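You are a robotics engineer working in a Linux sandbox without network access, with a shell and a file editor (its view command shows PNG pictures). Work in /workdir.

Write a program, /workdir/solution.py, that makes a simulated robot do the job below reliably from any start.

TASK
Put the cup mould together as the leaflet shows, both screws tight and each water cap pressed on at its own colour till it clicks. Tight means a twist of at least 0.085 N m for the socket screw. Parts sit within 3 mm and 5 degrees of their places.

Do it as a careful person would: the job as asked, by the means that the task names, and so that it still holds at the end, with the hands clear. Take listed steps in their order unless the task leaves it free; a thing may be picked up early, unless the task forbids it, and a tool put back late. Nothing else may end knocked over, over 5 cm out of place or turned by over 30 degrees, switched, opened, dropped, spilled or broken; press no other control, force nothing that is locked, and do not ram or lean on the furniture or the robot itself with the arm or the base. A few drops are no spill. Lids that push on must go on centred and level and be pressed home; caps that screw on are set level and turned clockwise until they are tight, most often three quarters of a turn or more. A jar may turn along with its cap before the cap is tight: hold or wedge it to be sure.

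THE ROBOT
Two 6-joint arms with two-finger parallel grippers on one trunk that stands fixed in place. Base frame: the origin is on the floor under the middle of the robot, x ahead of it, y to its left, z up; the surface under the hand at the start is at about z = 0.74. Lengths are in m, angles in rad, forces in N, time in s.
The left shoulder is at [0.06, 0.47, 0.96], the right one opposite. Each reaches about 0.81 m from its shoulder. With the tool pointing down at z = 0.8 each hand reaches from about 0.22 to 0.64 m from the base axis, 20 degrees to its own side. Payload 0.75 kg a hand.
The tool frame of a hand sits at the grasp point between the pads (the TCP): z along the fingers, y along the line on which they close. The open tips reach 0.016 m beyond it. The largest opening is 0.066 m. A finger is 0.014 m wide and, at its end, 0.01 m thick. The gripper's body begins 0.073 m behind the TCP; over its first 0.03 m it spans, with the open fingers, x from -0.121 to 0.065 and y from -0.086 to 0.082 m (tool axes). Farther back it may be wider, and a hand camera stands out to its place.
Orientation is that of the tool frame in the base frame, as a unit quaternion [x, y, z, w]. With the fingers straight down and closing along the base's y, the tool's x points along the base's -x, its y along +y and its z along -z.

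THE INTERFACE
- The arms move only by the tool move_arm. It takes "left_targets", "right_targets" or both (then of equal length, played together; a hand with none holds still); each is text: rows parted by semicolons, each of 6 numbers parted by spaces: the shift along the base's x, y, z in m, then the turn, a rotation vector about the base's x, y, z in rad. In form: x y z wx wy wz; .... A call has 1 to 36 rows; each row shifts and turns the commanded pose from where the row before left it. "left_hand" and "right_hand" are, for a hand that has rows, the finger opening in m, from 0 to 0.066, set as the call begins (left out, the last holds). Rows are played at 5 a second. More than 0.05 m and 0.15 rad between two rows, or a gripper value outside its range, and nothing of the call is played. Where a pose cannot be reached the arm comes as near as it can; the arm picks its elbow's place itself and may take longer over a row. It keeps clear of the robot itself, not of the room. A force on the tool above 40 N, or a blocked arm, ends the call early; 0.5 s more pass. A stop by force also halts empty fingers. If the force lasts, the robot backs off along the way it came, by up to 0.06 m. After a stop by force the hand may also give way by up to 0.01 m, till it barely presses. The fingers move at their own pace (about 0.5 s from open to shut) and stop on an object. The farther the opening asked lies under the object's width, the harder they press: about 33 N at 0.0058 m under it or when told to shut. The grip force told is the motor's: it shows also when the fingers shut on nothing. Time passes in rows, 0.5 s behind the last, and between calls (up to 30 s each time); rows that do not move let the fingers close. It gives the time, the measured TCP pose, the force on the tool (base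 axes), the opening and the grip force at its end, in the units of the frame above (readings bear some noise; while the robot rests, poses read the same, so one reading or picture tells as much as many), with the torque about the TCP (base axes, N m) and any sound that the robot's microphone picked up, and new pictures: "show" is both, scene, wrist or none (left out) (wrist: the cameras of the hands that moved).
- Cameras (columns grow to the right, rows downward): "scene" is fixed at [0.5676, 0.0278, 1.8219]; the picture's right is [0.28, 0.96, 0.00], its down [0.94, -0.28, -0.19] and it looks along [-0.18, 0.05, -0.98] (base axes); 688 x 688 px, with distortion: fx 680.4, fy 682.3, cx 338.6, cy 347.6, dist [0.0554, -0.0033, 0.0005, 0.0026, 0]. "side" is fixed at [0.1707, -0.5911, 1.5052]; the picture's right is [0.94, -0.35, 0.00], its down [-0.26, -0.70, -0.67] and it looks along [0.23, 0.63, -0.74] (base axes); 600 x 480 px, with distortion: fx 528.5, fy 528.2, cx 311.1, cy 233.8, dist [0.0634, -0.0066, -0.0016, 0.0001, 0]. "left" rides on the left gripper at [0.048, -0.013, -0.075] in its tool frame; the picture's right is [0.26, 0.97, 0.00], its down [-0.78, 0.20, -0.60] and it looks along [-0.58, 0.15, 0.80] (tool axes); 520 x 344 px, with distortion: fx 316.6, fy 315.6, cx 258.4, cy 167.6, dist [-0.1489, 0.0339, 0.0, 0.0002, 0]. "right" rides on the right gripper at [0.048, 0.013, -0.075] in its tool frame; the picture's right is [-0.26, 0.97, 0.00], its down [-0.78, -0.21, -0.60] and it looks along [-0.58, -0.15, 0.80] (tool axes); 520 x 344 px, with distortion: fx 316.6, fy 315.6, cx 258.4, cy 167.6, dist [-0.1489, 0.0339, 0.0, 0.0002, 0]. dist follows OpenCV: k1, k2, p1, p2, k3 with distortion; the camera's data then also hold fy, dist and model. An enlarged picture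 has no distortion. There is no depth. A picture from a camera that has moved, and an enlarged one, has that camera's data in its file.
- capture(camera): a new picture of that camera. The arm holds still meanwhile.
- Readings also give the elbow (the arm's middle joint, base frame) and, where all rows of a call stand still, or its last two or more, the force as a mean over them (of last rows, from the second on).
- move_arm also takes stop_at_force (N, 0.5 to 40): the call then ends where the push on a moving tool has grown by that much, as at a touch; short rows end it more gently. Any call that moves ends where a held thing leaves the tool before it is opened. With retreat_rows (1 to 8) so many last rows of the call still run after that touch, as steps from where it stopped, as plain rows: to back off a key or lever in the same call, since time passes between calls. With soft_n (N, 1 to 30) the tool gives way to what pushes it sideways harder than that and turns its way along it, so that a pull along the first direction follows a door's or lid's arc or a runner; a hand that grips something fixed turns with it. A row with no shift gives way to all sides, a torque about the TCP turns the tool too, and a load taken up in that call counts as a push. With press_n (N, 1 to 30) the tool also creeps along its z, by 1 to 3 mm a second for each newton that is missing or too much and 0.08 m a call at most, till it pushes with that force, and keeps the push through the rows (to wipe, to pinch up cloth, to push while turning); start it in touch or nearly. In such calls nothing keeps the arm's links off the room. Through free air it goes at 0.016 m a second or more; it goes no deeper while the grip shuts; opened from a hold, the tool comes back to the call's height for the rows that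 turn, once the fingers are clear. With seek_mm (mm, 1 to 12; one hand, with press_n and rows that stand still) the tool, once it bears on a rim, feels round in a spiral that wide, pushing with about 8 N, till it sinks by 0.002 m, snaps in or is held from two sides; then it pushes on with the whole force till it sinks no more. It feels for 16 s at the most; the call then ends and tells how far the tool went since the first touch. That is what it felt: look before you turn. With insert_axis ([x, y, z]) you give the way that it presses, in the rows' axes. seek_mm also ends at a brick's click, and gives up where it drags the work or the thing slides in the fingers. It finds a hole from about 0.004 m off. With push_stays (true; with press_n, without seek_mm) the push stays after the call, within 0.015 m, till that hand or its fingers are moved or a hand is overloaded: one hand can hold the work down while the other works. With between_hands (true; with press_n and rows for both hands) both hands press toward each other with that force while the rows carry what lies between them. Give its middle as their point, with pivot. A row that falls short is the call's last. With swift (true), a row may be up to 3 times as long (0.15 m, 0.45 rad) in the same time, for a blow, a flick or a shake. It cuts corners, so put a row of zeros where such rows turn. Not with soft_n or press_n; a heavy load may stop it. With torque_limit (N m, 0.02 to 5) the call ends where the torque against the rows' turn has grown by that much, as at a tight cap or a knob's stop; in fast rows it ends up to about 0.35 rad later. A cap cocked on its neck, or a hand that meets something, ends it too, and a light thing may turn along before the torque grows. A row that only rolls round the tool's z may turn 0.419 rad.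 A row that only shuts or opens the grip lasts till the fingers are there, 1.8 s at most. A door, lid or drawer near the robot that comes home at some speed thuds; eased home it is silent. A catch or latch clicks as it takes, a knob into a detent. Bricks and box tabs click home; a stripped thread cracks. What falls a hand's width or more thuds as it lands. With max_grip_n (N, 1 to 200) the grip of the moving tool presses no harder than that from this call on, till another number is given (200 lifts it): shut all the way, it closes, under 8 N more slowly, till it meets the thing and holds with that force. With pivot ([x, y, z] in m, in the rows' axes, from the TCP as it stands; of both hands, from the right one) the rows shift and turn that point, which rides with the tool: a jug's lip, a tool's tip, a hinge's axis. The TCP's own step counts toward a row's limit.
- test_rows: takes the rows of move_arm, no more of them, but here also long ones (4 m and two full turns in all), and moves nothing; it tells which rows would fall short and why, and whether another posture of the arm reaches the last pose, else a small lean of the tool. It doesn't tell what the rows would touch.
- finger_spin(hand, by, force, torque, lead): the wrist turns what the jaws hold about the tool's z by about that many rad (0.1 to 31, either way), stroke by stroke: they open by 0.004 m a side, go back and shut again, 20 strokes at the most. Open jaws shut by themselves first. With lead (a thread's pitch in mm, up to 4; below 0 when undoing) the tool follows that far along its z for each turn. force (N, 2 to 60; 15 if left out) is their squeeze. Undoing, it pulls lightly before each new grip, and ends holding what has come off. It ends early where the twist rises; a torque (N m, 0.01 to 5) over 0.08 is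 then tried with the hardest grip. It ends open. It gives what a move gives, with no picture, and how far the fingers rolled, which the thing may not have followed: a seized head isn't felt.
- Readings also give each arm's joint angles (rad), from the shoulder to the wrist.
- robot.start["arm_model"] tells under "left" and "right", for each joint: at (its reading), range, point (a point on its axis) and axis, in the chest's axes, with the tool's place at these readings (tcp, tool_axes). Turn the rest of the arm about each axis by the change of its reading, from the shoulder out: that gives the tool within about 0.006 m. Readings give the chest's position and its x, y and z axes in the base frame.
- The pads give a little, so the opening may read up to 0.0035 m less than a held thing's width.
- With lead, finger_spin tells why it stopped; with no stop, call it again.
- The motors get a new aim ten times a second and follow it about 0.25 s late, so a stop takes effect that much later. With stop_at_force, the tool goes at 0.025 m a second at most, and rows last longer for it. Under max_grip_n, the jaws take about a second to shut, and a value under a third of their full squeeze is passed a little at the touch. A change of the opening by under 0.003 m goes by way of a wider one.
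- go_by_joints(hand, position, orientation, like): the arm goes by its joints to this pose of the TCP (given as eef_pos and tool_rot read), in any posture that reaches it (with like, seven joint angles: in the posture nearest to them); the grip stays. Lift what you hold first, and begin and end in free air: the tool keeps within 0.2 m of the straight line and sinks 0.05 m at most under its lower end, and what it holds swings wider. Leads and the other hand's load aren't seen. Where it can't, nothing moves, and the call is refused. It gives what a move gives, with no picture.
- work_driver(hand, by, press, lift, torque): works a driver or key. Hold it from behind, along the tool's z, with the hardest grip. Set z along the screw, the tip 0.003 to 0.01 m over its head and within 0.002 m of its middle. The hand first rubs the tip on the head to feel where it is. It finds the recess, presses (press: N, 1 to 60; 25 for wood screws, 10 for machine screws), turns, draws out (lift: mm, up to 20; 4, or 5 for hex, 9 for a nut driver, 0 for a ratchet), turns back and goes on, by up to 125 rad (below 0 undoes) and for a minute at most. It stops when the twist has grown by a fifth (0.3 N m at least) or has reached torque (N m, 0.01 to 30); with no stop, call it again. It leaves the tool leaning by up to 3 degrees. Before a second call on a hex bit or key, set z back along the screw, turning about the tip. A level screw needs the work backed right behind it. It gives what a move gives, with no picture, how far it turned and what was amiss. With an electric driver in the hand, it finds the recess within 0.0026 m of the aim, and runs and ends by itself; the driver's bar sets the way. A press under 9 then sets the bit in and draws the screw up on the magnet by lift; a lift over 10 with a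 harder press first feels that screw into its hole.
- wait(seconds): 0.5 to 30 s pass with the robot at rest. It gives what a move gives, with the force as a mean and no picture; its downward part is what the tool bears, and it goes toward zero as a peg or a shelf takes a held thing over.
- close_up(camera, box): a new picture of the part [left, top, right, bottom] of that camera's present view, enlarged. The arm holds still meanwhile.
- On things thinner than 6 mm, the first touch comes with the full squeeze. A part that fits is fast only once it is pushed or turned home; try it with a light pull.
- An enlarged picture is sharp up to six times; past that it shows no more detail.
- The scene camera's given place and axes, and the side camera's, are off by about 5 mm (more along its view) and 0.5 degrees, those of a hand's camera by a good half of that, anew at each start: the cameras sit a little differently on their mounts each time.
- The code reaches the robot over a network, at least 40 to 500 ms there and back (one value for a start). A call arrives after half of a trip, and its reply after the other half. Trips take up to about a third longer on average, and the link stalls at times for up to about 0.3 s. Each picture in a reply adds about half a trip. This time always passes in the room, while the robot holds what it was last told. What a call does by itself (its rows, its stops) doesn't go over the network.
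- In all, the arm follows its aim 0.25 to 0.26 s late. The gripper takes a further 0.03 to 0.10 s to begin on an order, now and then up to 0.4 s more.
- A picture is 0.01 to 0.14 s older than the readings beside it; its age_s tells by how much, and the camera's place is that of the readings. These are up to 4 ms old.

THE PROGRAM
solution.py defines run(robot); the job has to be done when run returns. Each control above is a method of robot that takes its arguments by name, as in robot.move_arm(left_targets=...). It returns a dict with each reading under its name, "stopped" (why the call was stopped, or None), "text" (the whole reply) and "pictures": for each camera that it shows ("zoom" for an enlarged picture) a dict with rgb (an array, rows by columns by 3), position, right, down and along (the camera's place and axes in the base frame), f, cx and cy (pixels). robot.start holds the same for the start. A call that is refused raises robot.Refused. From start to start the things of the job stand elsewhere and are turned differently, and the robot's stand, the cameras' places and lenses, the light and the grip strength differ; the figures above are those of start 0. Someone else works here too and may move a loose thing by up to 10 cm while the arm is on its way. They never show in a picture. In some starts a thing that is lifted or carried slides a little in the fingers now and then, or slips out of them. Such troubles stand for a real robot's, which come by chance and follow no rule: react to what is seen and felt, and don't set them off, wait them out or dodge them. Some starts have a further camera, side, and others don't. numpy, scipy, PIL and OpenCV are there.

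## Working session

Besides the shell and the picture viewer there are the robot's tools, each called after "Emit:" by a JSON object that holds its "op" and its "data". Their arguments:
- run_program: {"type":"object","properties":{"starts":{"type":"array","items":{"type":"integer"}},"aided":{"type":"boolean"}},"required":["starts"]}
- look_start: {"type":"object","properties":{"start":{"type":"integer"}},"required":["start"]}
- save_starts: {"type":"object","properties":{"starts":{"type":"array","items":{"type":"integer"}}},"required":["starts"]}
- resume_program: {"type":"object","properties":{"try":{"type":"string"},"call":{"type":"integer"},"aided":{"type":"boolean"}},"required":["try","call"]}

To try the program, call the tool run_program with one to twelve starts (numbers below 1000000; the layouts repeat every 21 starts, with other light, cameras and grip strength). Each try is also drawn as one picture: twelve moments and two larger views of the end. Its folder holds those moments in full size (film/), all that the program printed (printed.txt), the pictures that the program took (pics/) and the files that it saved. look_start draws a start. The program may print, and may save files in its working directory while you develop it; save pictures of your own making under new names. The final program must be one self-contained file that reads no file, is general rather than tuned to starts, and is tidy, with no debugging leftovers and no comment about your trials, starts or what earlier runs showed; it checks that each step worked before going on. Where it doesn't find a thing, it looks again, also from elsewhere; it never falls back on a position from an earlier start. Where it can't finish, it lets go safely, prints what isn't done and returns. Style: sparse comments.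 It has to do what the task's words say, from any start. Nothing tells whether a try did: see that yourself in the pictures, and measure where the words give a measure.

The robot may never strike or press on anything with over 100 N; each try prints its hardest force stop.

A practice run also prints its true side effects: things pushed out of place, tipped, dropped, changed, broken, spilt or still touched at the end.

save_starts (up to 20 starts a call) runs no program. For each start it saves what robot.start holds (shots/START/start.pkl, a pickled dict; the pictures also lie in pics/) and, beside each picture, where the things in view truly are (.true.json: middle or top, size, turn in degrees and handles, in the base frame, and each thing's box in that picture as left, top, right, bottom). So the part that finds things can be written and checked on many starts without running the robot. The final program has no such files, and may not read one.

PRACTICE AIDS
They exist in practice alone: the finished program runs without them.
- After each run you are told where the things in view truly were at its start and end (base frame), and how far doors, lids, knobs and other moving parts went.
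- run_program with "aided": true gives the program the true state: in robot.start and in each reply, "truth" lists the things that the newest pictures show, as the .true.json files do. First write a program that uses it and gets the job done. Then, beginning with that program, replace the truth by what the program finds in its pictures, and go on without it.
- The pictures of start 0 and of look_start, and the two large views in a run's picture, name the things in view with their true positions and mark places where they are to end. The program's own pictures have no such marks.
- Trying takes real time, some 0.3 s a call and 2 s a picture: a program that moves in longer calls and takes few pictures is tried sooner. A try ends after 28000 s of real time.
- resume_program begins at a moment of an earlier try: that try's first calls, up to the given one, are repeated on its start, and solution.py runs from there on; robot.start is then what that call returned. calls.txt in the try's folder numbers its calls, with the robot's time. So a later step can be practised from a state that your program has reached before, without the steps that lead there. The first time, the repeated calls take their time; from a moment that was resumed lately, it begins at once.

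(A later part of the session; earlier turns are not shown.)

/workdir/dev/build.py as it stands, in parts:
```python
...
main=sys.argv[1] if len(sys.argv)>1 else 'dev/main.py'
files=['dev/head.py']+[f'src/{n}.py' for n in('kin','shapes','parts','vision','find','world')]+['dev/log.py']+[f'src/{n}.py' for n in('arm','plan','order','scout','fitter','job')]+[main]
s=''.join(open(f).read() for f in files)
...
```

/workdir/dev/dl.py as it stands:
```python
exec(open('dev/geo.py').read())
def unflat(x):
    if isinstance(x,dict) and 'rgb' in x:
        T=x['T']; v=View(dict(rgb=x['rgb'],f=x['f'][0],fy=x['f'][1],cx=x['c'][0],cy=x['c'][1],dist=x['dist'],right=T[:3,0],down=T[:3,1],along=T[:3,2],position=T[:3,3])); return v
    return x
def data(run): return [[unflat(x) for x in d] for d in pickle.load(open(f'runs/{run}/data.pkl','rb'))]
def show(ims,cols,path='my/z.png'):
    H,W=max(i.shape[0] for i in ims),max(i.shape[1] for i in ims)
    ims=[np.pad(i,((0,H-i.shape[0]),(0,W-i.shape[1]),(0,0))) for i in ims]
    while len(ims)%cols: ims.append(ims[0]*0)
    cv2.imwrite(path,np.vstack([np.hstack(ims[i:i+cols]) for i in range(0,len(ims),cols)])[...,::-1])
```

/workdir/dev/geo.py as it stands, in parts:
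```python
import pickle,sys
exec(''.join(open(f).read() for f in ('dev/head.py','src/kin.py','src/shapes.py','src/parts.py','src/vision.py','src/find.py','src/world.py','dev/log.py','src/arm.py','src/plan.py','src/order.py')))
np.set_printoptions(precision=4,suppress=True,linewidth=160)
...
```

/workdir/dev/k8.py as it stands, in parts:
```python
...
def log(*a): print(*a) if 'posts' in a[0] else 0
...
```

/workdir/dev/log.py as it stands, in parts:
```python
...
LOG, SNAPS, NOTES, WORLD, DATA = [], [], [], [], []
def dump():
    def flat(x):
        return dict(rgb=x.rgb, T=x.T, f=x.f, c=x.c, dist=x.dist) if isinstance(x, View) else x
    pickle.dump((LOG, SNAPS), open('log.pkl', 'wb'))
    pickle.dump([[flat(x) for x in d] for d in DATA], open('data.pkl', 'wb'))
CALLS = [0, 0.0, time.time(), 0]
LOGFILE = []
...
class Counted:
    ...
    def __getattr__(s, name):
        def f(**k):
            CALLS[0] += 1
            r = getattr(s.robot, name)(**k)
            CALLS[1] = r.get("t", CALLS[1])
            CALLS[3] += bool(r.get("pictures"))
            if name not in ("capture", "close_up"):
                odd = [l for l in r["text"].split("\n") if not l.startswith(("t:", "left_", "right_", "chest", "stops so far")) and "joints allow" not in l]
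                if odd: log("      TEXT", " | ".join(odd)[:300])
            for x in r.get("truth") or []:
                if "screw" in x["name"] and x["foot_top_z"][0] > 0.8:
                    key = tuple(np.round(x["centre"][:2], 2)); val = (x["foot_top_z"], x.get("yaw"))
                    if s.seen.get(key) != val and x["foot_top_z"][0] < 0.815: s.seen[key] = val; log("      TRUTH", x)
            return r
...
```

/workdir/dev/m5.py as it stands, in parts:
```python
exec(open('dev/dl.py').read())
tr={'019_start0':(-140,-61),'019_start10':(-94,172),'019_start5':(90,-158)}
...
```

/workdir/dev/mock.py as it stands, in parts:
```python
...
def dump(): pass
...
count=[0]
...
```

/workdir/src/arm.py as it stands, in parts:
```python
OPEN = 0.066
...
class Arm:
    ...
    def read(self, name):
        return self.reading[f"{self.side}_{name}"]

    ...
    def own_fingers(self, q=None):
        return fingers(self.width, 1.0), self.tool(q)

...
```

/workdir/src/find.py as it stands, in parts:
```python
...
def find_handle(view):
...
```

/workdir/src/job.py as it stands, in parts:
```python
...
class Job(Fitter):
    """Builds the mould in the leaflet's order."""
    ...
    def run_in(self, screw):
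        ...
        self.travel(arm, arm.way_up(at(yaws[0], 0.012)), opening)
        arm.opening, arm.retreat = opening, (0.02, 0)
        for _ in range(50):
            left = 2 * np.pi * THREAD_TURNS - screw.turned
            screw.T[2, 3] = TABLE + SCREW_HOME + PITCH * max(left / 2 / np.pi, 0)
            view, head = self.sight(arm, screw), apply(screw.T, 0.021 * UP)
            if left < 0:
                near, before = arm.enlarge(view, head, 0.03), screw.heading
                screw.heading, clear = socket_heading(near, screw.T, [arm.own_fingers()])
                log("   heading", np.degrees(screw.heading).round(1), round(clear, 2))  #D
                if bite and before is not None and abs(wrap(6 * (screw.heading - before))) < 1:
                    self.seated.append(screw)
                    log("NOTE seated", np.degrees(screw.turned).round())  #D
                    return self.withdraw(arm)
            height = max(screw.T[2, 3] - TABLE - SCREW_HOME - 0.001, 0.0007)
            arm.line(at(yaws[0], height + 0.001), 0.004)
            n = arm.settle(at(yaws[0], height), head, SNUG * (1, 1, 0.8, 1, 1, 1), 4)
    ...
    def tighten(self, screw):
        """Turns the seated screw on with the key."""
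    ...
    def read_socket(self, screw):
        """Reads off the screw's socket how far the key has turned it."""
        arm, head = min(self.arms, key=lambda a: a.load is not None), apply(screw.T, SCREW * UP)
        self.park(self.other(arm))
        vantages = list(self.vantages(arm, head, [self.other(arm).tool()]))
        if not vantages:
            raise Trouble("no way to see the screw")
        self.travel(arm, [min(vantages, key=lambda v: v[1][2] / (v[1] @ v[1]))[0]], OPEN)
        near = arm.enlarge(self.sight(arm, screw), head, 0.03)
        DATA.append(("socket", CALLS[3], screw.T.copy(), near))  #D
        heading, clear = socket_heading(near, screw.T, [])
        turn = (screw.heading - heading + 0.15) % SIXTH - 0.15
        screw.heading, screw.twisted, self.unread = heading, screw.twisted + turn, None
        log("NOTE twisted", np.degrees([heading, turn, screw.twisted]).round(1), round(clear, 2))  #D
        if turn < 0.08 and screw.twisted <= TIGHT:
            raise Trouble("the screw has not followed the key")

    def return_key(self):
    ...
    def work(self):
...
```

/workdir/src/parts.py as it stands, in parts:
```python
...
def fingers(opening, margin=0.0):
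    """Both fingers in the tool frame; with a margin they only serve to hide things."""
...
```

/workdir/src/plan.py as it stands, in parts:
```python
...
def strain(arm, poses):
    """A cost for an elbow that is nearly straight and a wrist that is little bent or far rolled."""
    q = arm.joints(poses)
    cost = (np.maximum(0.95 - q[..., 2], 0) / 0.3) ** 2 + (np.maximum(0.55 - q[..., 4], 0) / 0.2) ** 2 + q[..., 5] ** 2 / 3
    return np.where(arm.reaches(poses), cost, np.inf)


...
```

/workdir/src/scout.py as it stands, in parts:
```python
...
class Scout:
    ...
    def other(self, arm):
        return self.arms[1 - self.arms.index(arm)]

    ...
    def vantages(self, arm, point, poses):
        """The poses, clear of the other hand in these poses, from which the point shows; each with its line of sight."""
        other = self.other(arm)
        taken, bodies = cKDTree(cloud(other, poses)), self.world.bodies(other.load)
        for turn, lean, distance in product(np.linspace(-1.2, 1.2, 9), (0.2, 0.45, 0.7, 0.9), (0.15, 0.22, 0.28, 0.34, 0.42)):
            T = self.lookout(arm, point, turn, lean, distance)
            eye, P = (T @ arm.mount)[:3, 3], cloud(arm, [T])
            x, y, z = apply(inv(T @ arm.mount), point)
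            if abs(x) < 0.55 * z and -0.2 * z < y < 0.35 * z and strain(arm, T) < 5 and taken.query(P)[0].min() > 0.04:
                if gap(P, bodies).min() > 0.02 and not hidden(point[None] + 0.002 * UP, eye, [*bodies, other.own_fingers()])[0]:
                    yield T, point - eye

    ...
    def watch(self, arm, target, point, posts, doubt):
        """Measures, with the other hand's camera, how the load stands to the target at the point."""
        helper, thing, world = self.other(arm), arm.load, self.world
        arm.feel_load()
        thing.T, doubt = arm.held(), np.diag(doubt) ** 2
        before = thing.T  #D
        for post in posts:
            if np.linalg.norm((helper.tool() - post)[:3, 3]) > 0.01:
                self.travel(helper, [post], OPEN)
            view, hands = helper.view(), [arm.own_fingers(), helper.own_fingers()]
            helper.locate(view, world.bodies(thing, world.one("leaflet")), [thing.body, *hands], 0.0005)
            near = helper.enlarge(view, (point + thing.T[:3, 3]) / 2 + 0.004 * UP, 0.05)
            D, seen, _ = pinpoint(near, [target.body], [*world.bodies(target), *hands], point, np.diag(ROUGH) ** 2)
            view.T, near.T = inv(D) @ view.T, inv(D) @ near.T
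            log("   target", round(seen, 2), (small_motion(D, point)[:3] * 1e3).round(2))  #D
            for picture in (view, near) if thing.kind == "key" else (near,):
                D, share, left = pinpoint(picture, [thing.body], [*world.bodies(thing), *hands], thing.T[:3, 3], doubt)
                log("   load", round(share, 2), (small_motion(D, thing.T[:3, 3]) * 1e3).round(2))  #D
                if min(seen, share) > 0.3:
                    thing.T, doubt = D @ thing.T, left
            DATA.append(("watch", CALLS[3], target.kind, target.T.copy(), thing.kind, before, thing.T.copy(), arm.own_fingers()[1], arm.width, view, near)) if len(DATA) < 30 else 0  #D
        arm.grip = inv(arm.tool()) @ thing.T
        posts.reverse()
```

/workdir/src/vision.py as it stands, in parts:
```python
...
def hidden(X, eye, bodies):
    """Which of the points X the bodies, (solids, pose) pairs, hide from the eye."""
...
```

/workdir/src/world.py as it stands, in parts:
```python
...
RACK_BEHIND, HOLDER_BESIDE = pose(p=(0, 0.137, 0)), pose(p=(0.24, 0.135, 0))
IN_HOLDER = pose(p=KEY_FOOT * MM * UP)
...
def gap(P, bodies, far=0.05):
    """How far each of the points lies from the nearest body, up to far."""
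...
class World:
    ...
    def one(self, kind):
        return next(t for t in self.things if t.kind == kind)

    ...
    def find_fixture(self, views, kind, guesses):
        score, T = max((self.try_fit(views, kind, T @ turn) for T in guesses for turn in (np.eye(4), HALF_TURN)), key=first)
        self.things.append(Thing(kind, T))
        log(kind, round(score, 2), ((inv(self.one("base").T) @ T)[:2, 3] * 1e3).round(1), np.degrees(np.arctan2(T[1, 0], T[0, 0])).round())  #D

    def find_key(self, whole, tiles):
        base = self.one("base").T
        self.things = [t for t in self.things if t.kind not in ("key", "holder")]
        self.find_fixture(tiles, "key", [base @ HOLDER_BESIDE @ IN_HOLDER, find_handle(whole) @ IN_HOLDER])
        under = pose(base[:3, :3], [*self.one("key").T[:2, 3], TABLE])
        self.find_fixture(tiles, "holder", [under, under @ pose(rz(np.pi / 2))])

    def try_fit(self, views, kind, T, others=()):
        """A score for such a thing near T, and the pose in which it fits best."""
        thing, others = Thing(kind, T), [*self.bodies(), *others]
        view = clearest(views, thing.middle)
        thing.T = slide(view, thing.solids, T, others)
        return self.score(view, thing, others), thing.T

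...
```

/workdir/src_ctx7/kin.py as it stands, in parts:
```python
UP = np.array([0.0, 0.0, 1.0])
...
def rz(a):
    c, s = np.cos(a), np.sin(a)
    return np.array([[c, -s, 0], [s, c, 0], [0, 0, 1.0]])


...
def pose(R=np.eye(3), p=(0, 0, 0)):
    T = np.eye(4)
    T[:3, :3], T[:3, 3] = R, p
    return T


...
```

```bash
cd /workdir && for r in 018_start6 018_start0 019_start0 015_start0; do echo $r $(ls runs/$r/pics | wc -l) $(ls runs/$r/pics | head -3) $(du -sh runs/$r | cut -f1); done; ls runs/019_start0/pics | tr '\n' ' '; cat dev/sheet.py; tail -5 runs/019_start0/calls.txt | cut -c1-200
```

```text
018_start6 0 3.1M
018_start0 0 2.4M
019_start0 126 000_left.json 000_left.png 000_right.json 39M
015_start0 0 3.1M
000_left.json 000_left.png 000_right.json 000_right.png 000_scene.json 000_scene.png 000_side.json 000_side.png 006_scene.json 006_scene.png 007_zoom.json 007_zoom.png 008_zoom.json 008_zoom.png 010_zoom.json 010_zoom.png 011_zoom.json 011_zoom.png 012_zoom.json 012_zoom.png 013_zoom.json 013_zoom.png 014_zoom.json 014_zoom.png 017_left.json 017_left.png 019_left.json 019_left.png 022_left.json 022_left.png 025_left.json 025_left.png 027_left.json 027_left.png 033_right.json 033_right.png 035_right.json 035_right.png 038_right.json 038_right.png 040_right.json 040_right.png 043_right.json 043_right.png 049_left.json 049_left.png 050_zoom.json 050_zoom.png 052_left.json 052_left.png 053_zoom.json 053_zoom.png 056_left.json 056_left.png 057_zoom.json 057_zoom.png 061_left.json 061_left.png 062_zoom.json 062_zoom.png 064_left.json 064_left.png 065_zoom.json 065_zoom.png 068_left.json 068_left.png 069_zoom.json 069_zoom.png 075_right.json 075_right.png 076_zoom.json 076_zoom.png 079_right.json 079_right.png 080_zoom.json 080_zoom.png 083_right.json 083_right.png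 084_zoom.json 084_zoom.png 086_right.json 086_right.png 088_right.json 088_right.png 097_right.json 097_right.png 100_right.json 100_right.png 102_left.json 102_left.png 103_zoom.json 103_zoom.png 104_zoom.json 104_zoom.png 108_left.json 108_left.png 109_zoom.json 109_zoom.png 110_zoom.json 110_zoom.png 114_left.json 114_left.png 115_zoom.json 115_zoom.png 116_zoom.json 116_zoom.png 121_right.json 121_right.png 125_left.json 125_left.png 126_zoom.json 126_zoom.png 128_left.json 128_left.png 129_zoom.json 129_zoom.png 135_left.json 135_left.png 136_zoom.json 136_zoom.png 139_left.json 139_left.png 140_zoom.json 140_zoom.png 151_right.json 151_right.png import sys,cv2,numpy as np,glob
# sheet.py cols scale run:picindex ...   (picindex = pN of the log)
cols,scale=int(sys.argv[1]),float(sys.argv[2])
ims=[]
for a in sys.argv[3:]:
    if ':' in a: run,a=a.split(':')
    fs=sorted((f for f in glob.glob(f'runs/{run}/pics/*.png') if '/000_' not in f),key=lambda f:int(f.split('/')[-1].split('_')[0]))
    im=cv2.imread(fs[int(a)-1]); H,W=int(344*scale),int(520*scale)
    k=min(H/im.shape[0],W/im.shape[1]); im=cv2.resize(im,None,fx=k,fy=k,interpolation=cv2.INTER_AREA if k<1 else cv2.INTER_CUBIC)[:H,:W]; im=np.pad(im,((0,H-im.shape[0]),(0,W-im.shape[1]),(0,0)))
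    cv2.putText(im,run[4:]+' '+a,(4,16),0,.55,(0,255,255),2); ims.append(im)
while len(ims)%cols: ims.append(ims[0]*0)
cv2.imwrite('my/z.png',np.vstack([np.hstack(ims[i:i+cols]) for i in range(0,len(ims),cols)]))
122 376.8 s move_arm
123 378.0 s move_arm
124 380.5 s move_arm
125 380.6 s capture
126 384.0 s move_armls: cannot access 'runs/018_start6/pics': No such file or directory
ls: cannot access 'runs/018_start6/pics': No such file or directory
ls: cannot access 'runs/018_start0/pics': No such file or directory
ls: cannot access 'runs/018_start0/pics': No such file or directory
ls: cannot access 'runs/015_start0/pics': No such file or directory
ls: cannot access 'runs/015_start0/pics': No such file or directory
```

```bash
cd /workdir && export OMP_NUM_THREADS=1 OPENBLAS_NUM_THREADS=1 && cat > dev/ed.py <<'E'
def sub(f,a,b,n=1):
    s=open(f).read(); assert s.count(a)>=1,(f,a); assert n==0 or s.count(a)==n,(f,a,s.count(a)); open(f,'w').write(s.replace(a,b))
def between(f,a,b,new):
    s=open(f).read(); assert s.count(a)==1,(f,a,s.count(a)); i=s.index(a); j=s.index(b,i+1) if b else len(s); open(f,'w').write(s[:i]+new+s[j:])
E
python3 - <<'E'
exec(open('dev/ed.py').read())
sub('src/scout.py','''            if abs(x) < 0.55 * z and -0.2 * z < y < 0.35 * z and strain(arm, T) < 5 and taken.query(P)[0].min() > 0.04:
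                if gap(P, bodies).min() > 0.02 and not hidden(point[None] + 0.002 * UP, eye, [*bodies, other.own_fingers()])[0]:
                    yield T, point - eye''','''            if abs(x) < 0.25 * z and -0.4 * z < y < 0.15 * z and strain(arm, T) < 5 and taken.query(P)[0].min() > 0.04:
                hiding = [*bodies, other.own_fingers(), (fingers(OPEN, 3.0), T)]
                if gap(P, bodies).min() > 0.02 and not hidden(point + np.outer((0.002, 0.015), UP), eye, hiding).any():
                    yield T, point - eye''')
between('src/world.py','    def find_key(self','    def try_fit','''    def find_key(self, whole, tiles):
        base, handle = self.one("base").T, find_handle(whole)
        self.things = [t for t in self.things if t.kind not in ("key", "holder")]
        under = pose(base[:3, :3], handle[:3, 3])
        self.find_fixture(tiles, "key", [base @ HOLDER_BESIDE @ IN_HOLDER, handle @ IN_HOLDER])
        self.find_fixture(tiles, "holder", [base @ HOLDER_BESIDE, under, under @ pose(rz(np.pi / 2))])

''')
sub('dev/log.py','''dict(rgb=x.rgb, T=x.T''','''dict(jpg=cv2.imencode('.jpg', x.rgb, [cv2.IMWRITE_JPEG_QUALITY, 95])[1], T=x.T''')
sub('dev/log.py','''    pickle.dump([[flat(x) for x in d] for d in DATA], open('data.pkl', 'wb'))''','''    pickle.dump(DATA, open('data.pkl', 'wb'))
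def keep(*d):
    if len(DATA) < 170:
        DATA.append([dict(jpg=cv2.imencode('.jpg', x.rgb, [cv2.IMWRITE_JPEG_QUALITY, 93])[1], T=x.T, f=x.f, c=x.c, dist=x.dist) if isinstance(x, View) else x for x in d])''')
between('dev/log.py','    def flat(x):','    pickle.dump((LOG','')
sub('dev/dl.py',"    if isinstance(x,dict) and 'rgb' in x:","    if isinstance(x,dict) and 'jpg' in x: x=dict(x,rgb=cv2.imdecode(x['jpg'],1))\n    if isinstance(x,dict) and 'rgb' in x:")
sub('src/scout.py','''DATA.append(("watch", CALLS[3], target.kind, target.T.copy(), thing.kind, before, thing.T.copy(), arm.own_fingers()[1], arm.width, view, near)) if len(DATA) < 30 else 0  #D''','''keep("watch", CALLS[3], target.kind, target.T.copy(), thing.kind, before, thing.T.copy(), arm.own_fingers()[1], arm.width, view, near)  #D''')
sub('src/job.py','''DATA.append(("socket", CALLS[3], screw.T.copy(), near))  #D''','''keep("socket", CALLS[3], screw.T.copy(), near)  #D''')
sub('src/job.py','''                screw.heading, clear =''','''                keep("socket", CALLS[3], screw.T.copy(), near)  #D
                screw.heading, clear =''')
sub('dev/log.py','''if s.seen.get(key) != val and x["foot_top_z"][0] < 0.815: s.seen[key] = val; log("      TRUTH", x)''','''if s.seen.get(key) != val and x["foot_top_z"][0] < 0.815: s.seen[key] = val; log("      TRUTH", x["centre"], x["foot_top_z"], x.get("yaw"))''')
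E
cat > dev/x_full.py <<'E'


def strip_test(job):
    screw = job.seated[-1]
    for k in range(4):
        screw.twisted = -0.3
        job.tighten(screw)
        job.read_socket(screw)
        dump()
    job.return_key()


def run(robot):
    LOGFILE.append(open("log.txt", "w"))
    robot = Counted(robot)
    try:
        job = Job(robot)
        WORLD.append(job.world)
        job.work()
        dump()
        if job.world.one("base").T[1, 3] < -0.1 and len(job.seated) == 2:
            log("NOTE strip test")
            strip_test(job)
    except Exception:
        traceback.print_exc(file=LOGFILE[0])
        NOTES.append(traceback.format_exc()[-300:])
    log("NOTE end")
    dump()
    LOGFILE[0].close()
    print("\n".join(NOTES[-14:]))
E
(time python3 dev/mock.py 5) 2>&1 | tail -22 & (time python3 dev/k8.py 0 10 2 6 13) 2>&1 | tail -40; wait
```

```text
layout 0 right 42.0
   posts 49 [array([0.01, 0.22, 0.12]), array([-0.31, -0.08,  0.1 ])]
   posts 54 [array([0.05, 0.21, 0.12]), array([-0.26,  0.09,  0.1 ])]
   posts 60 [array([-0.03,  0.36,  0.15]), array([-0.34,  0.07,  0.15])]
layout 10 right 6.0
   posts 53 [array([0.05, 0.28, 0.1 ]), array([-0.24,  0.06,  0.12])]
   posts 64 [array([-0.05,  0.28,  0.1 ]), array([-0.26, -0.05,  0.1 ])]
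   posts 49 [array([-0.06,  0.42,  0.15]), array([-0.42,  0.2 ,  0.15])]
layout 2 right 12.0
   posts 58 [array([0.05, 0.27, 0.1 ]), array([-0.28, -0.01,  0.1 ])]
   posts 61 [array([-0.04,  0.28,  0.1 ]), array([-0.26, -0.1 ,  0.1 ])]
   posts 55 [array([-0.04,  0.34,  0.15]), array([-0.34,  0.16,  0.15])]
layout 6 left 42.0
   posts 48 [array([-0.31,  0.09,  0.1 ]), array([ 0.01, -0.22,  0.12])]
   posts 48 [array([-0.34,  0.  ,  0.1 ]), array([ 0.04, -0.22,  0.12])]
   posts 71 [array([-0.01,  0.35,  0.15]), array([-0.24,  0.08,  0.17])]
layout 13 left 42.0
   posts 44 [array([-0.33,  0.05,  0.1 ]), array([ 0.01, -0.22,  0.12])]
   posts 38 [array([-0.34, -0.05,  0.1 ]), array([ 0.01, -0.24,  0.1 ])]
   posts 72 [array([-0.04,  0.35,  0.15]), array([-0.25,  0.05,  0.17])]

real	0m40.403s
user	0m33.211s
sys	0m5.933s
[405 p122 695s 46r] NOTE pecks screw runner 1
[441 p135 769s 49r] NOTE pecks screw runner 1
[516 p148 949s 51r] NOTE seated 1470.0
[591 p161 1121s 53r] NOTE seated 1500.0
[636 p177 1223s 58r] NOTE pecks key screw 1
[643 p179 1243s 60r] NOTE twisted [ 0.  17.2 17.2] 0.5
[664 p188 1300s 62r] NOTE pecks key screw 1
[671 p190 1319s 65r] NOTE twisted [42.8 17.2 34.4] 0.5
[692 p199 1372s 67r] NOTE pecks key screw 1
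[699 p201 1390s 68r] NOTE twisted [25.6 -8.4 -8.4] 0.5
[699 p201 1390s 68r] TROUBLE the screw has not followed the key
[722 p210 1448s 70r] NOTE pecks key screw 1
[729 p212 1467s 72r] NOTE twisted [ 8.4 17.2  8.8] 0.5
[748 p221 1517s 74r] NOTE pecks key screw 1
[755 p223 1535s 76r] NOTE twisted [51.2 17.2 25.9] 0.5
[794 p236 1611s 79r] NOTE pecks key holder 1
[915, 1817.0000000000043, 1797873890.4676976, 271]

real	1m24.946s
user	1m17.908s
sys	0m5.478s
```

Emit:
{"op": "run_program", "data": {"starts": [0,5,10,2,6,13], "aided": true}}

```text
start 0: the program ran to its end; ended at 3215 s after 1567 calls; force stops 0; side effects: none; picture: runs/020_start0/film.png
truly, at the start (base frame, m): blue stripper plate middle [0.368, 0.351, 0.745], turned -122.0 degrees; thick cavity plate middle [0.489, 0.409, 0.754], turned 83.0 degrees; black runner plate middle [0.637, 0.32, 0.747], turned -10.0 degrees; guide pillar middle [0.597, 0.13, 0.779], turned -90.0 degrees; copper core middle [0.644, -0.021, 0.767], turned -69.0 degrees; brass stripper ring middle [0.417, -0.334, 0.745], turned -136.0 degrees; steel cavity insert middle [0.394, -0.19, 0.76], turned -135.0 degrees; guide pillar middle [0.597, 0.085, 0.779], turned -90.0 degrees; copper core middle [0.505, -0.291, 0.767], turned -154.0 degrees; brass stripper ring middle [0.35, -0.086, 0.745], turned -11.0 degrees; steel cavity insert middle [0.285, 0.012, 0.76], turned -11.0 degrees; sprue bush middle [0.436, 0.209, 0.753], turned 20.0 degrees; wide locating ring middle [0.363, 0.005, 0.746], turned 148.0 degrees; socket screw middle [0.578, 0.049, 0.752], turned -61.0 degrees; socket screw middle [0.55, 0.013, 0.752], turned -140.0 degrees; blue water cap middle [0.295, 0.174, 0.753], turned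 72.0 degrees
truly, at the end (base frame, m): blue stripper plate middle [0.461, 0.031, 0.777], turned 90.0 degrees; thick cavity plate middle [0.46, 0.031, 0.796], turned 90.0 degrees; black runner plate middle [0.46, 0.031, 0.817], turned -90.0 degrees; guide pillar middle [0.46, 0.103, 0.787], turned -100.0 degrees; copper core middle [0.46, 0.06, 0.779], turned -17.0 degrees; brass stripper ring middle [0.46, 0.0, 0.777], turned -52.0 degrees; steel cavity insert middle [0.46, 0.001, 0.802], turned -106.0 degrees; guide pillar middle [0.46, -0.041, 0.787], turned -124.0 degrees; copper core middle [0.46, 0.0, 0.779], turned -123.0 degrees; brass stripper ring middle [0.46, 0.061, 0.777], turned 7.0 degrees; steel cavity insert middle [0.46, 0.061, 0.802], turned 13.0 degrees; sprue bush middle [0.436, 0.209, 0.753], turned 20.0 degrees; wide locating ring middle [0.363, 0.005, 0.746], turned 148.0 degrees; socket screw middle [0.443, 0.088, 0.818], turned -121.0 degrees; socket screw middle [0.478, -0.026, 0.818], turned 173.0 degrees; blue water cap middle [0.295, 0.174, 0.753], turned 72.0 degrees
[1159 p316 2322s 2515r] NOTE pecks screw runner 2
[1285 p332 2606s 2824r] NOTE seated 1501.0
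[1382 p345 2839s 3071r] NOTE seated 1498.0
[1471 p369 3011s 3207r] NOTE pecks key screw 4
[1475 p369 3021s 3219r] TROUBLE the right arm was stopped: stopped in row 9 (right hand): the held thing left the tool; the commanded 
[1493 p378 3059s 3242r] NOTE twisted [41.9 37.3 37.3] 0.49
[1495 p379 3068s 3249r] TROUBLE the key is not where it was
[1516 p388 3106s 3276r] TROUBLE the fingers missed the key
[1528 p396 3131s 3295r] TROUBLE the key is not where it was
[1540 p404 3155s 3313r] TROUBLE the key is not where it was
[1552 p412 3179s 3328r] TROUBLE the key is not where it was
[1564 p420 3203s 3344r] TROUBLE the key is not where it was
[1564 p420 3203s 3344r] NOTE gave up: the key is not where it was
[1567 p420 3215s 3348r] NOTE end

start 5: the program ran to its end; ended at 1973 s after 520 calls; force stops 0; side effects: none; picture: runs/020_start5/film.png
truly, at the start (base frame, m): blue stripper plate middle [0.386, 0.541, 0.745], turned 99.0 degrees; thick cavity plate middle [0.504, 0.525, 0.754], turned 109.0 degrees; black runner plate middle [0.703, 0.518, 0.747], turned 79.0 degrees; guide pillar middle [0.647, 0.28, 0.779], turned -90.0 degrees; copper core middle [0.413, 0.205, 0.767], turned 102.0 degrees; brass stripper ring middle [0.409, 0.287, 0.745], turned -75.0 degrees; steel cavity insert middle [0.568, -0.244, 0.76], turned 109.0 degrees; guide pillar middle [0.647, 0.235, 0.779], turned -90.0 degrees; copper core middle [0.439, 0.071, 0.767], turned 117.0 degrees; brass stripper ring middle [0.478, -0.026, 0.745], turned -127.0 degrees; steel cavity insert middle [0.496, -0.101, 0.76], turned -112.0 degrees; sprue bush middle [0.464, 0.009, 0.753], turned 104.0 degrees; wide locating ring middle [0.352, 0.38, 0.746], turned 42.0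 degrees; socket screw middle [0.612, 0.01, 0.752], turned -158.0 degrees; socket screw middle [0.552, -0.026, 0.752], turned 90.0 degrees; blue water cap middle [0.466, 0.394, 0.753], turned 55.0 degrees
truly, at the end (base frame, m): blue stripper plate middle [0.51, 0.18, 0.777], turned -90.0 degrees; thick cavity plate middle [0.51, 0.181, 0.796], turned 90.0 degrees; black runner plate middle [0.703, 0.518, 0.747], turned 79.0 degrees; guide pillar middle [0.51, 0.252, 0.787], turned -101.0 degrees; copper core middle [0.51, 0.15, 0.779], turned 110.0 degrees; brass stripper ring middle [0.51, 0.21, 0.777], turned -68.0 degrees; steel cavity insert middle [0.51, 0.151, 0.802], turned 177.0 degrees; guide pillar middle [0.51, 0.108, 0.787], turned -102.0 degrees; copper core middle [0.51, 0.21, 0.779], turned 125.0 degrees; brass stripper ring middle [0.51, 0.15, 0.777], turned -98.0 degrees; steel cavity insert middle [0.392, -0.132, 0.759], turned -77.0 degrees; sprue bush middle [0.464, 0.009, 0.753], turned 104.0 degrees; wide locating ring middle [0.352, 0.38, 0.746], turned 42.0 degrees; socket screw middle [0.612, 0.01, 0.752], turned -158.0 degrees; socket screw middle [0.552, -0.026, 0.752], turned 90.0 degrees; blue water cap middle [0.466, 0.394, 0.753], turned 55.0 degrees
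solution.py:461: RuntimeWarning: Mean of empty slice.
  scores.append((maps[bins, v, u] * view.within(uv, 0)).mean(1))
  ret = um.true_divide(
[323 p89 735s 555r] TROUBLE the left arm was stopped: stopped in row 14 (left hand): the held thing left the tool; the commanded p
[413 p117 1093s 922r] TROUBLE the insert is not where it was
[473 p145 1617s 1545r] TROUBLE the insert is not where it was
[510 p165 1946s 1981r] TROUBLE no way to reach the insert
[512 p165 1956s 1984r] TROUBLE no way to reach the insert
[513 p165 1957s 1985r] TROUBLE no way to reach the insert
[514 p165 1959s 1985r] TROUBLE no way to reach the insert
[515 p165 1960s 1986r] TROUBLE no way to reach the insert
[516 p165 1961s 1987r] TROUBLE no way to reach the insert
[517 p165 1963s 1988r] TROUBLE no way to reach the insert
[517 p165 1963s 1988r] NOTE gave up: no way to reach the insert
[520 p165 1973s 1991r] NOTE end

start 10: the program ran to its end; ended at 1921 s after 944 calls; force stops 0; side effects: none; picture: runs/020_start10/film.png
truly, at the start (base frame, m): blue stripper plate middle [0.362, 0.208, 0.745], turned -67.0 degrees; thick cavity plate middle [0.49, 0.147, 0.754], turned -98.0 degrees; black runner plate middle [0.609, 0.163, 0.747], turned 103.0 degrees; guide pillar middle [0.597, -0.02, 0.779], turned -90.0 degrees; copper core middle [0.646, -0.386, 0.767], turned 70.0 degrees; brass stripper ring middle [0.656, -0.231, 0.745], turned 48.0 degrees; steel cavity insert middle [0.53, -0.337, 0.76], turned -35.0 degrees; guide pillar middle [0.597, -0.065, 0.779], turned -90.0 degrees; copper core middle [0.305, -0.527, 0.767], turned 166.0 degrees; brass stripper ring middle [0.313, -0.183, 0.745], turned 91.0 degrees; steel cavity insert middle [0.455,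 -0.345, 0.76], turned -56.0 degrees; sprue bush middle [0.492, -0.426, 0.753], turned 62.0 degrees; wide locating ring middle [0.297, -0.021, 0.746], turned -59.0 degrees; socket screw middle [0.554, -0.047, 0.752], turned -94.0 degrees; socket screw middle [0.545, -0.223, 0.752], turned 172.0 degrees; blue water cap middle [0.481, 0.03, 0.753], turned -98.0 degrees
truly, at the end (base frame, m): blue stripper plate middle [0.46, -0.121, 0.777], turned -91.0 degrees; thick cavity plate middle [0.46, -0.12, 0.796], turned -91.0 degrees; black runner plate middle [0.459, -0.12, 0.817], turned 89.0 degrees; guide pillar middle [0.46, -0.048, 0.787], turned -57.0 degrees; copper core middle [0.46, -0.15, 0.779], turned -57.0 degrees; brass stripper ring middle [0.46, -0.09, 0.777], turned 70.0 degrees; steel cavity insert middle [0.46, -0.091, 0.802], turned -13.0 degrees; guide pillar middle [0.459, -0.192, 0.787], turned -57.0 degrees; copper core middle [0.46, -0.09, 0.779], turned -142.0 degrees; brass stripper ring middle [0.46, -0.15, 0.777], turned 92.0 degrees; steel cavity insert middle [0.459, -0.15, 0.802], turned -34.0 degrees; sprue bush middle [0.492, -0.426, 0.753], turned 62.0 degrees; wide locating ring middle [0.297, -0.021, 0.746], turned -59.0 degrees; socket screw middle [0.444, -0.063, 0.818], turned -126.0 degrees; socket screw middle [0.476, -0.177, 0.818], turned 148.0 degrees; blue water cap middle [0.481, 0.03, 0.753], turned -98.0 degrees
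[810 p199 1695s 1456r] TROUBLE the right arm was stopped: stopped in row 5 (right hand): the held thing left the tool; the commanded 
[830 p211 1730s 1487r] NOTE twisted [53.1 28.2 28.2] 0.82
[834 p212 1750s 1496r] TROUBLE the key is not where it was
[849 p223 1772s 1516r] TROUBLE the key is not where it was
[864 p234 1795s 1534r] TROUBLE the key is not where it was
[879 p245 1818s 1551r] TROUBLE the key is not where it was
[894 p256 1840s 1569r] TROUBLE the key is not where it was
[909 p267 1861s 1588r] TROUBLE the key is not where it was
[924 p278 1881s 1606r] TROUBLE the key is not where it was
[939 p289 1902s 1625r] TROUBLE the key is not where it was
[939 p289 1902s 1625r] NOTE gave up: the key is not where it was
[942 p289 1912s 1628r] NOTE strip test
 self.key_plan)
    ~~~~~~~~~^^^^^^^^^^^^^^^^^^^^
  File "solution.py", line 2043, in take
    self.look_at(arm, thing)
    ~~~~~~~~~~~~^^^^^^^^^^^^
  File "solution.py", line 1957, in look_at
    raise Trouble(f"the {thing.kind} is not where it was")
<run_path>.Trouble: the key is not where it was

[944 p290 1921s 1634r] NOTE end

start 2: the program ran to its end; ended at 2187 s after 998 calls; force stops 0; side effects: none; picture: runs/020_start2/film.png
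truly, at the start (base frame, m): blue stripper plate middle [0.28, 0.188, 0.745], turned -126.0 degrees; thick cavity plate middle [0.395, 0.244, 0.754], turned -90.0 degrees; black runner plate middle [0.523, 0.18, 0.747], turned 91.0 degrees; guide pillar middle [0.547, 0.03, 0.779], turned -90.0 degrees; copper core middle [0.568, -0.422, 0.767], turned -38.0 degrees; brass stripper ring middle [0.305, -0.435, 0.745], turned 146.0 degrees; steel cavity insert middle [0.299, -0.175, 0.76], turned 26.0 degrees; guide pillar middle [0.547, -0.015, 0.779], turned -90.0 degrees; copper core middle [0.486, -0.08, 0.767], turned -149.0 degrees; brass stripper ring middle [0.611, -0.106, 0.745], turned 89.0 degrees; steel cavity insert middle [0.291, -0.35, 0.76], turned 79.0 degrees; sprue bush middle [0.378, -0.296, 0.753], turned -166.0 degrees; wide locating ring middle [0.476, -0.477, 0.746], turned -97.0 degrees; socket screw middle [0.441, -0.24, 0.752], turned -78.0 degrees; socket screw middle [0.499, -0.283, 0.752], turned -34.0 degrees; blue water cap middle [0.276, 0.046, 0.753], turned 91.0 degrees
truly, at the end (base frame, m): blue stripper plate middle [0.41, -0.07, 0.777], turned -90.0 degrees; thick cavity plate middle [0.409, -0.069, 0.796], turned -90.0 degrees; black runner plate middle [0.409, -0.068, 0.817], turned 89.0 degrees; guide pillar middle [0.41, 0.003, 0.787], turned -102.0 degrees; copper core middle [0.41, -0.1, 0.779], turned 30.0 degrees; brass stripper ring middle [0.41, -0.1, 0.777], turned -180.0 degrees; steel cavity insert middle [0.41, -0.039, 0.802], turned 44.0 degrees; guide pillar middle [0.409, -0.141, 0.787], turned -56.0 degrees; copper core middle [0.41, -0.04, 0.779], turned -141.0 degrees; brass stripper ring middle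 [0.41, -0.04, 0.777], turned 112.0 degrees; steel cavity insert middle [0.409, -0.098, 0.802], turned 94.0 degrees; sprue bush middle [0.378, -0.296, 0.753], turned -166.0 degrees; wide locating ring middle [0.476, -0.477, 0.746], turned -97.0 degrees; socket screw middle [0.426, -0.126, 0.822], turned -32.0 degrees; socket screw middle [0.401, -0.021, 0.828], turned -23.0 degrees; blue water cap middle [0.276, 0.046, 0.753], turned 91.0 degrees
solution.py:461: RuntimeWarning: Mean of empty slice.
  scores.append((maps[bins, v, u] * view.within(uv, 0)).mean(1))
  ret = um.true_divide(
[628 p163 1269s 982r] TROUBLE the screw does not go home
[789 p203 1586s 1255r] NOTE pecks screw runner 8
[911 p232 1813s 1426r] NOTE pecks screw runner 5
[918 p233 1831s 1436r] TROUBLE the screw is not in its place
[928 p236 1885s 1493r] TROUBLE the screw is not where it was
[939 p240 1933s 1527r] TROUBLE the screw is not where it was
[949 p244 1980s 1560r] TROUBLE the screw is not where it was
[959 p248 2024s 1592r] TROUBLE the screw is not where it was
[967 p251 2055s 1612r] TROUBLE the screw is not where it was
[977 p255 2098s 1643r] TROUBLE the screw is not where it was
[985 p258 2132s 1667r] TROUBLE the screw is not where it was
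[995 p262 2174s 1698r] TROUBLE the screw is not where it was
[995 p262 2174s 1698r] NOTE gave up: the screw is not where it was
[998 p262 2187s 1702r] NOTE end

start 6: the program ran to its end; ended at 2301 s after 1104 calls; force stops 0; side effects: none; picture: runs/020_start6/film.png
truly, at the start (base frame, m): blue stripper plate middle [0.363, 0.371, 0.745], turned -130.0 degrees; thick cavity plate middle [0.485, 0.408, 0.754], turned -86.0 degrees; black runner plate middle [0.595, 0.367, 0.747], turned 83.0 degrees; guide pillar middle [0.597, 0.18, 0.779], turned -90.0 degrees; copper core middle [0.42, -0.338, 0.767], turned -47.0 degrees; brass stripper ring middle [0.549, -0.007, 0.745], turned -61.0 degrees; steel cavity insert middle [0.301, -0.065, 0.76], turned -18.0 degrees; guide pillar middle [0.597, 0.135, 0.779], turned -90.0 degrees; copper core middle [0.502, -0.098, 0.767], turned 172.0 degrees; brass stripper ring middle [0.479, -0.198, 0.745], turned 115.0 degrees; steel cavity insert middle [0.369, 0.176, 0.76], turned -25.0 degrees; sprue bush middle [0.4, 0.309, 0.753], turned 27.0 degrees; wide locating ring middle [0.4, -0.101, 0.746], turned -160.0 degrees; socket screw middle [0.55, 0.106, 0.752], turned 33.0 degrees; socket screw middle [0.641, 0.064, 0.752], turned 163.0 degrees; blue water cap middle [0.482, 0.238, 0.753], turned 68.0 degrees
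truly, at the end (base frame, m): blue stripper plate middle [0.46, 0.081, 0.777], turned 90.0 degrees; thick cavity plate middle [0.461, 0.081, 0.796], turned -90.0 degrees; black runner plate middle [0.461, 0.081, 0.817], turned 90.0 degrees; guide pillar middle [0.46, 0.153, 0.787], turned -101.0 degrees; copper core middle [0.46, 0.11, 0.779], turned -71.0 degrees; brass stripper ring middle [0.46, 0.11, 0.777], turned -51.0 degrees; steel cavity insert middle [0.46, 0.051, 0.802], turned 11.0 degrees; guide pillar middle [0.46, 0.009, 0.787], turned -124.0 degrees; copper core middle [0.46, 0.05, 0.779], turned 176.0 degrees; brass stripper ring middle [0.46, 0.05, 0.777], turned 98.0 degrees; steel cavity insert middle [0.46, 0.112, 0.802], turned -16.0 degrees; sprue bush middle [0.4, 0.309, 0.753], turned 27.0 degrees; wide locating ring middle [0.4, -0.101, 0.746], turned -160.0 degrees; socket screw middle [0.444, 0.138, 0.818], turned -30.0 degrees; socket screw middle [0.478, 0.024, 0.818], turned 167.0 degrees; blue water cap middle [0.482, 0.238, 0.753], turned 68.0 degrees
[894 p202 1899s 1509r] TROUBLE the left arm was stopped: stopped in row 6 (left hand): the held thing left the tool; the commanded po
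[910 p206 1925s 1526r] NOTE seated 1502.0
[979 p226 2071s 1627r] NOTE pecks key screw 2
[983 p226 2082s 1640r] TROUBLE the left arm was stopped: stopped in row 7 (left hand): the held thing left the tool; the commanded po
[1003 p238 2116s 1665r] NOTE twisted [ 8.5 47.5 47.5] 0.47
[1005 p239 2124s 1670r] TROUBLE the key is not where it was
[1021 p250 2150s 1694r] TROUBLE the key is not where it was
[1037 p261 2176s 1717r] TROUBLE the key is not where it was
[1053 p272 2204s 1739r] TROUBLE the key is not where it was
[1069 p283 2232s 1761r] TROUBLE the key is not where it was
[1085 p294 2260s 1784r] TROUBLE the key is not where it was
[1101 p305 2288s 1804r] TROUBLE the key is not where it was
[1101 p305 2288s 1804r] NOTE gave up: the key is not where it was
[1104 p305 2300s 1809r] NOTE end

start 13: the program ran to its end; ended at 623 s after 250 calls; force stops 0; side effects: none; picture: runs/020_start13/film.png
truly, at the start (base frame, m): blue stripper plate middle [0.401, 0.331, 0.745], turned 98.0 degrees; thick cavity plate middle [0.501, 0.523, 0.754], turned 88.0 degrees; black runner plate middle [0.676, 0.468, 0.747], turned -18.0 degrees; guide pillar middle [0.647, 0.23, 0.779], turned -90.0 degrees; copper core middle [0.636, -0.231, 0.767], turned 138.0 degrees; brass stripper ring middle [0.592, 0.121, 0.745], turned -49.0 degrees; steel cavity insert middle [0.343, -0.057, 0.76], turned 150.0 degrees; guide pillar middle [0.647, 0.185, 0.779], turned -90.0 degrees; copper core middle [0.353, -0.138, 0.767], turned -69.0 degrees; brass stripper ring middle [0.412, 0.018, 0.745], turned -59.0 degrees; steel cavity insert middle [0.414, -0.074, 0.76], turned 156.0 degrees; sprue bush middle [0.491, 0.353, 0.753], turned -124.0 degrees;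 wide locating ring middle [0.383, 0.153, 0.746], turned 123.0 degrees; socket screw middle [0.676, 0.152, 0.752], turned 176.0 degrees; socket screw middle [0.634, -0.032, 0.752], turned 138.0 degrees; blue water cap middle [0.33, 0.289, 0.753], turned 57.0 degrees
truly, at the end (base frame, m): blue stripper plate middle [0.401, 0.331, 0.745], turned 98.0 degrees; thick cavity plate middle [0.501, 0.523, 0.754], turned 88.0 degrees; black runner plate middle [0.676, 0.468, 0.747], turned -18.0 degrees; guide pillar middle [0.51, 0.058, 0.787], turned -112.0 degrees; copper core middle [0.51, 0.1, 0.779], turned -162.0 degrees; brass stripper ring middle [0.51, 0.101, 0.777], turned -76.0 degrees; steel cavity insert middle [0.343, -0.057, 0.76], turned 150.0 degrees; guide pillar middle [0.648, 0.185, 0.779], turned -77.0 degrees; copper core middle [0.51, 0.16, 0.779], turned -16.0 degrees; brass stripper ring middle [0.51, 0.16, 0.777], turned -42.0 degrees; steel cavity insert middle [0.414, -0.074, 0.76], turned 156.0 degrees; sprue bush middle [0.491, 0.353, 0.753], turned -124.0 degrees; wide locating ring middle [0.383, 0.153, 0.746], turned 123.0 degrees; socket screw middle [0.676, 0.152, 0.752], turned 176.0 degrees; socket screw middle [0.634, -0.032, 0.752], turned 138.0 degrees; blue water cap middle [0.33, 0.289, 0.753], turned 57.0 degrees
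[167 p56 419s 354r] NOTE slow fit ring 3
[228 p69 543s 426r] TROUBLE the left arm was stopped: stopped in row 14 (left hand): the held thing left the tool; the commanded p
[238 p73 588s 484r] TROUBLE no way to reach the pillar
[239 p73 598s 487r] TROUBLE no way to reach the pillar
[241 p73 602s 489r] TROUBLE no way to reach the pillar
[242 p73 604s 490r] TROUBLE no way to reach the pillar
[243 p73 605s 491r] TROUBLE no way to reach the pillar
[244 p73 606s 492r] TROUBLE no way to reach the pillar
[245 p73 608s 493r] TROUBLE no way to reach the pillar
[246 p73 610s 494r] TROUBLE no way to reach the pillar
[247 p73 612s 495r] TROUBLE no way to reach the pillar
[247 p73 612s 495r] NOTE gave up: no way to reach the pillar
[250 p73 622s 499r] NOTE end
```

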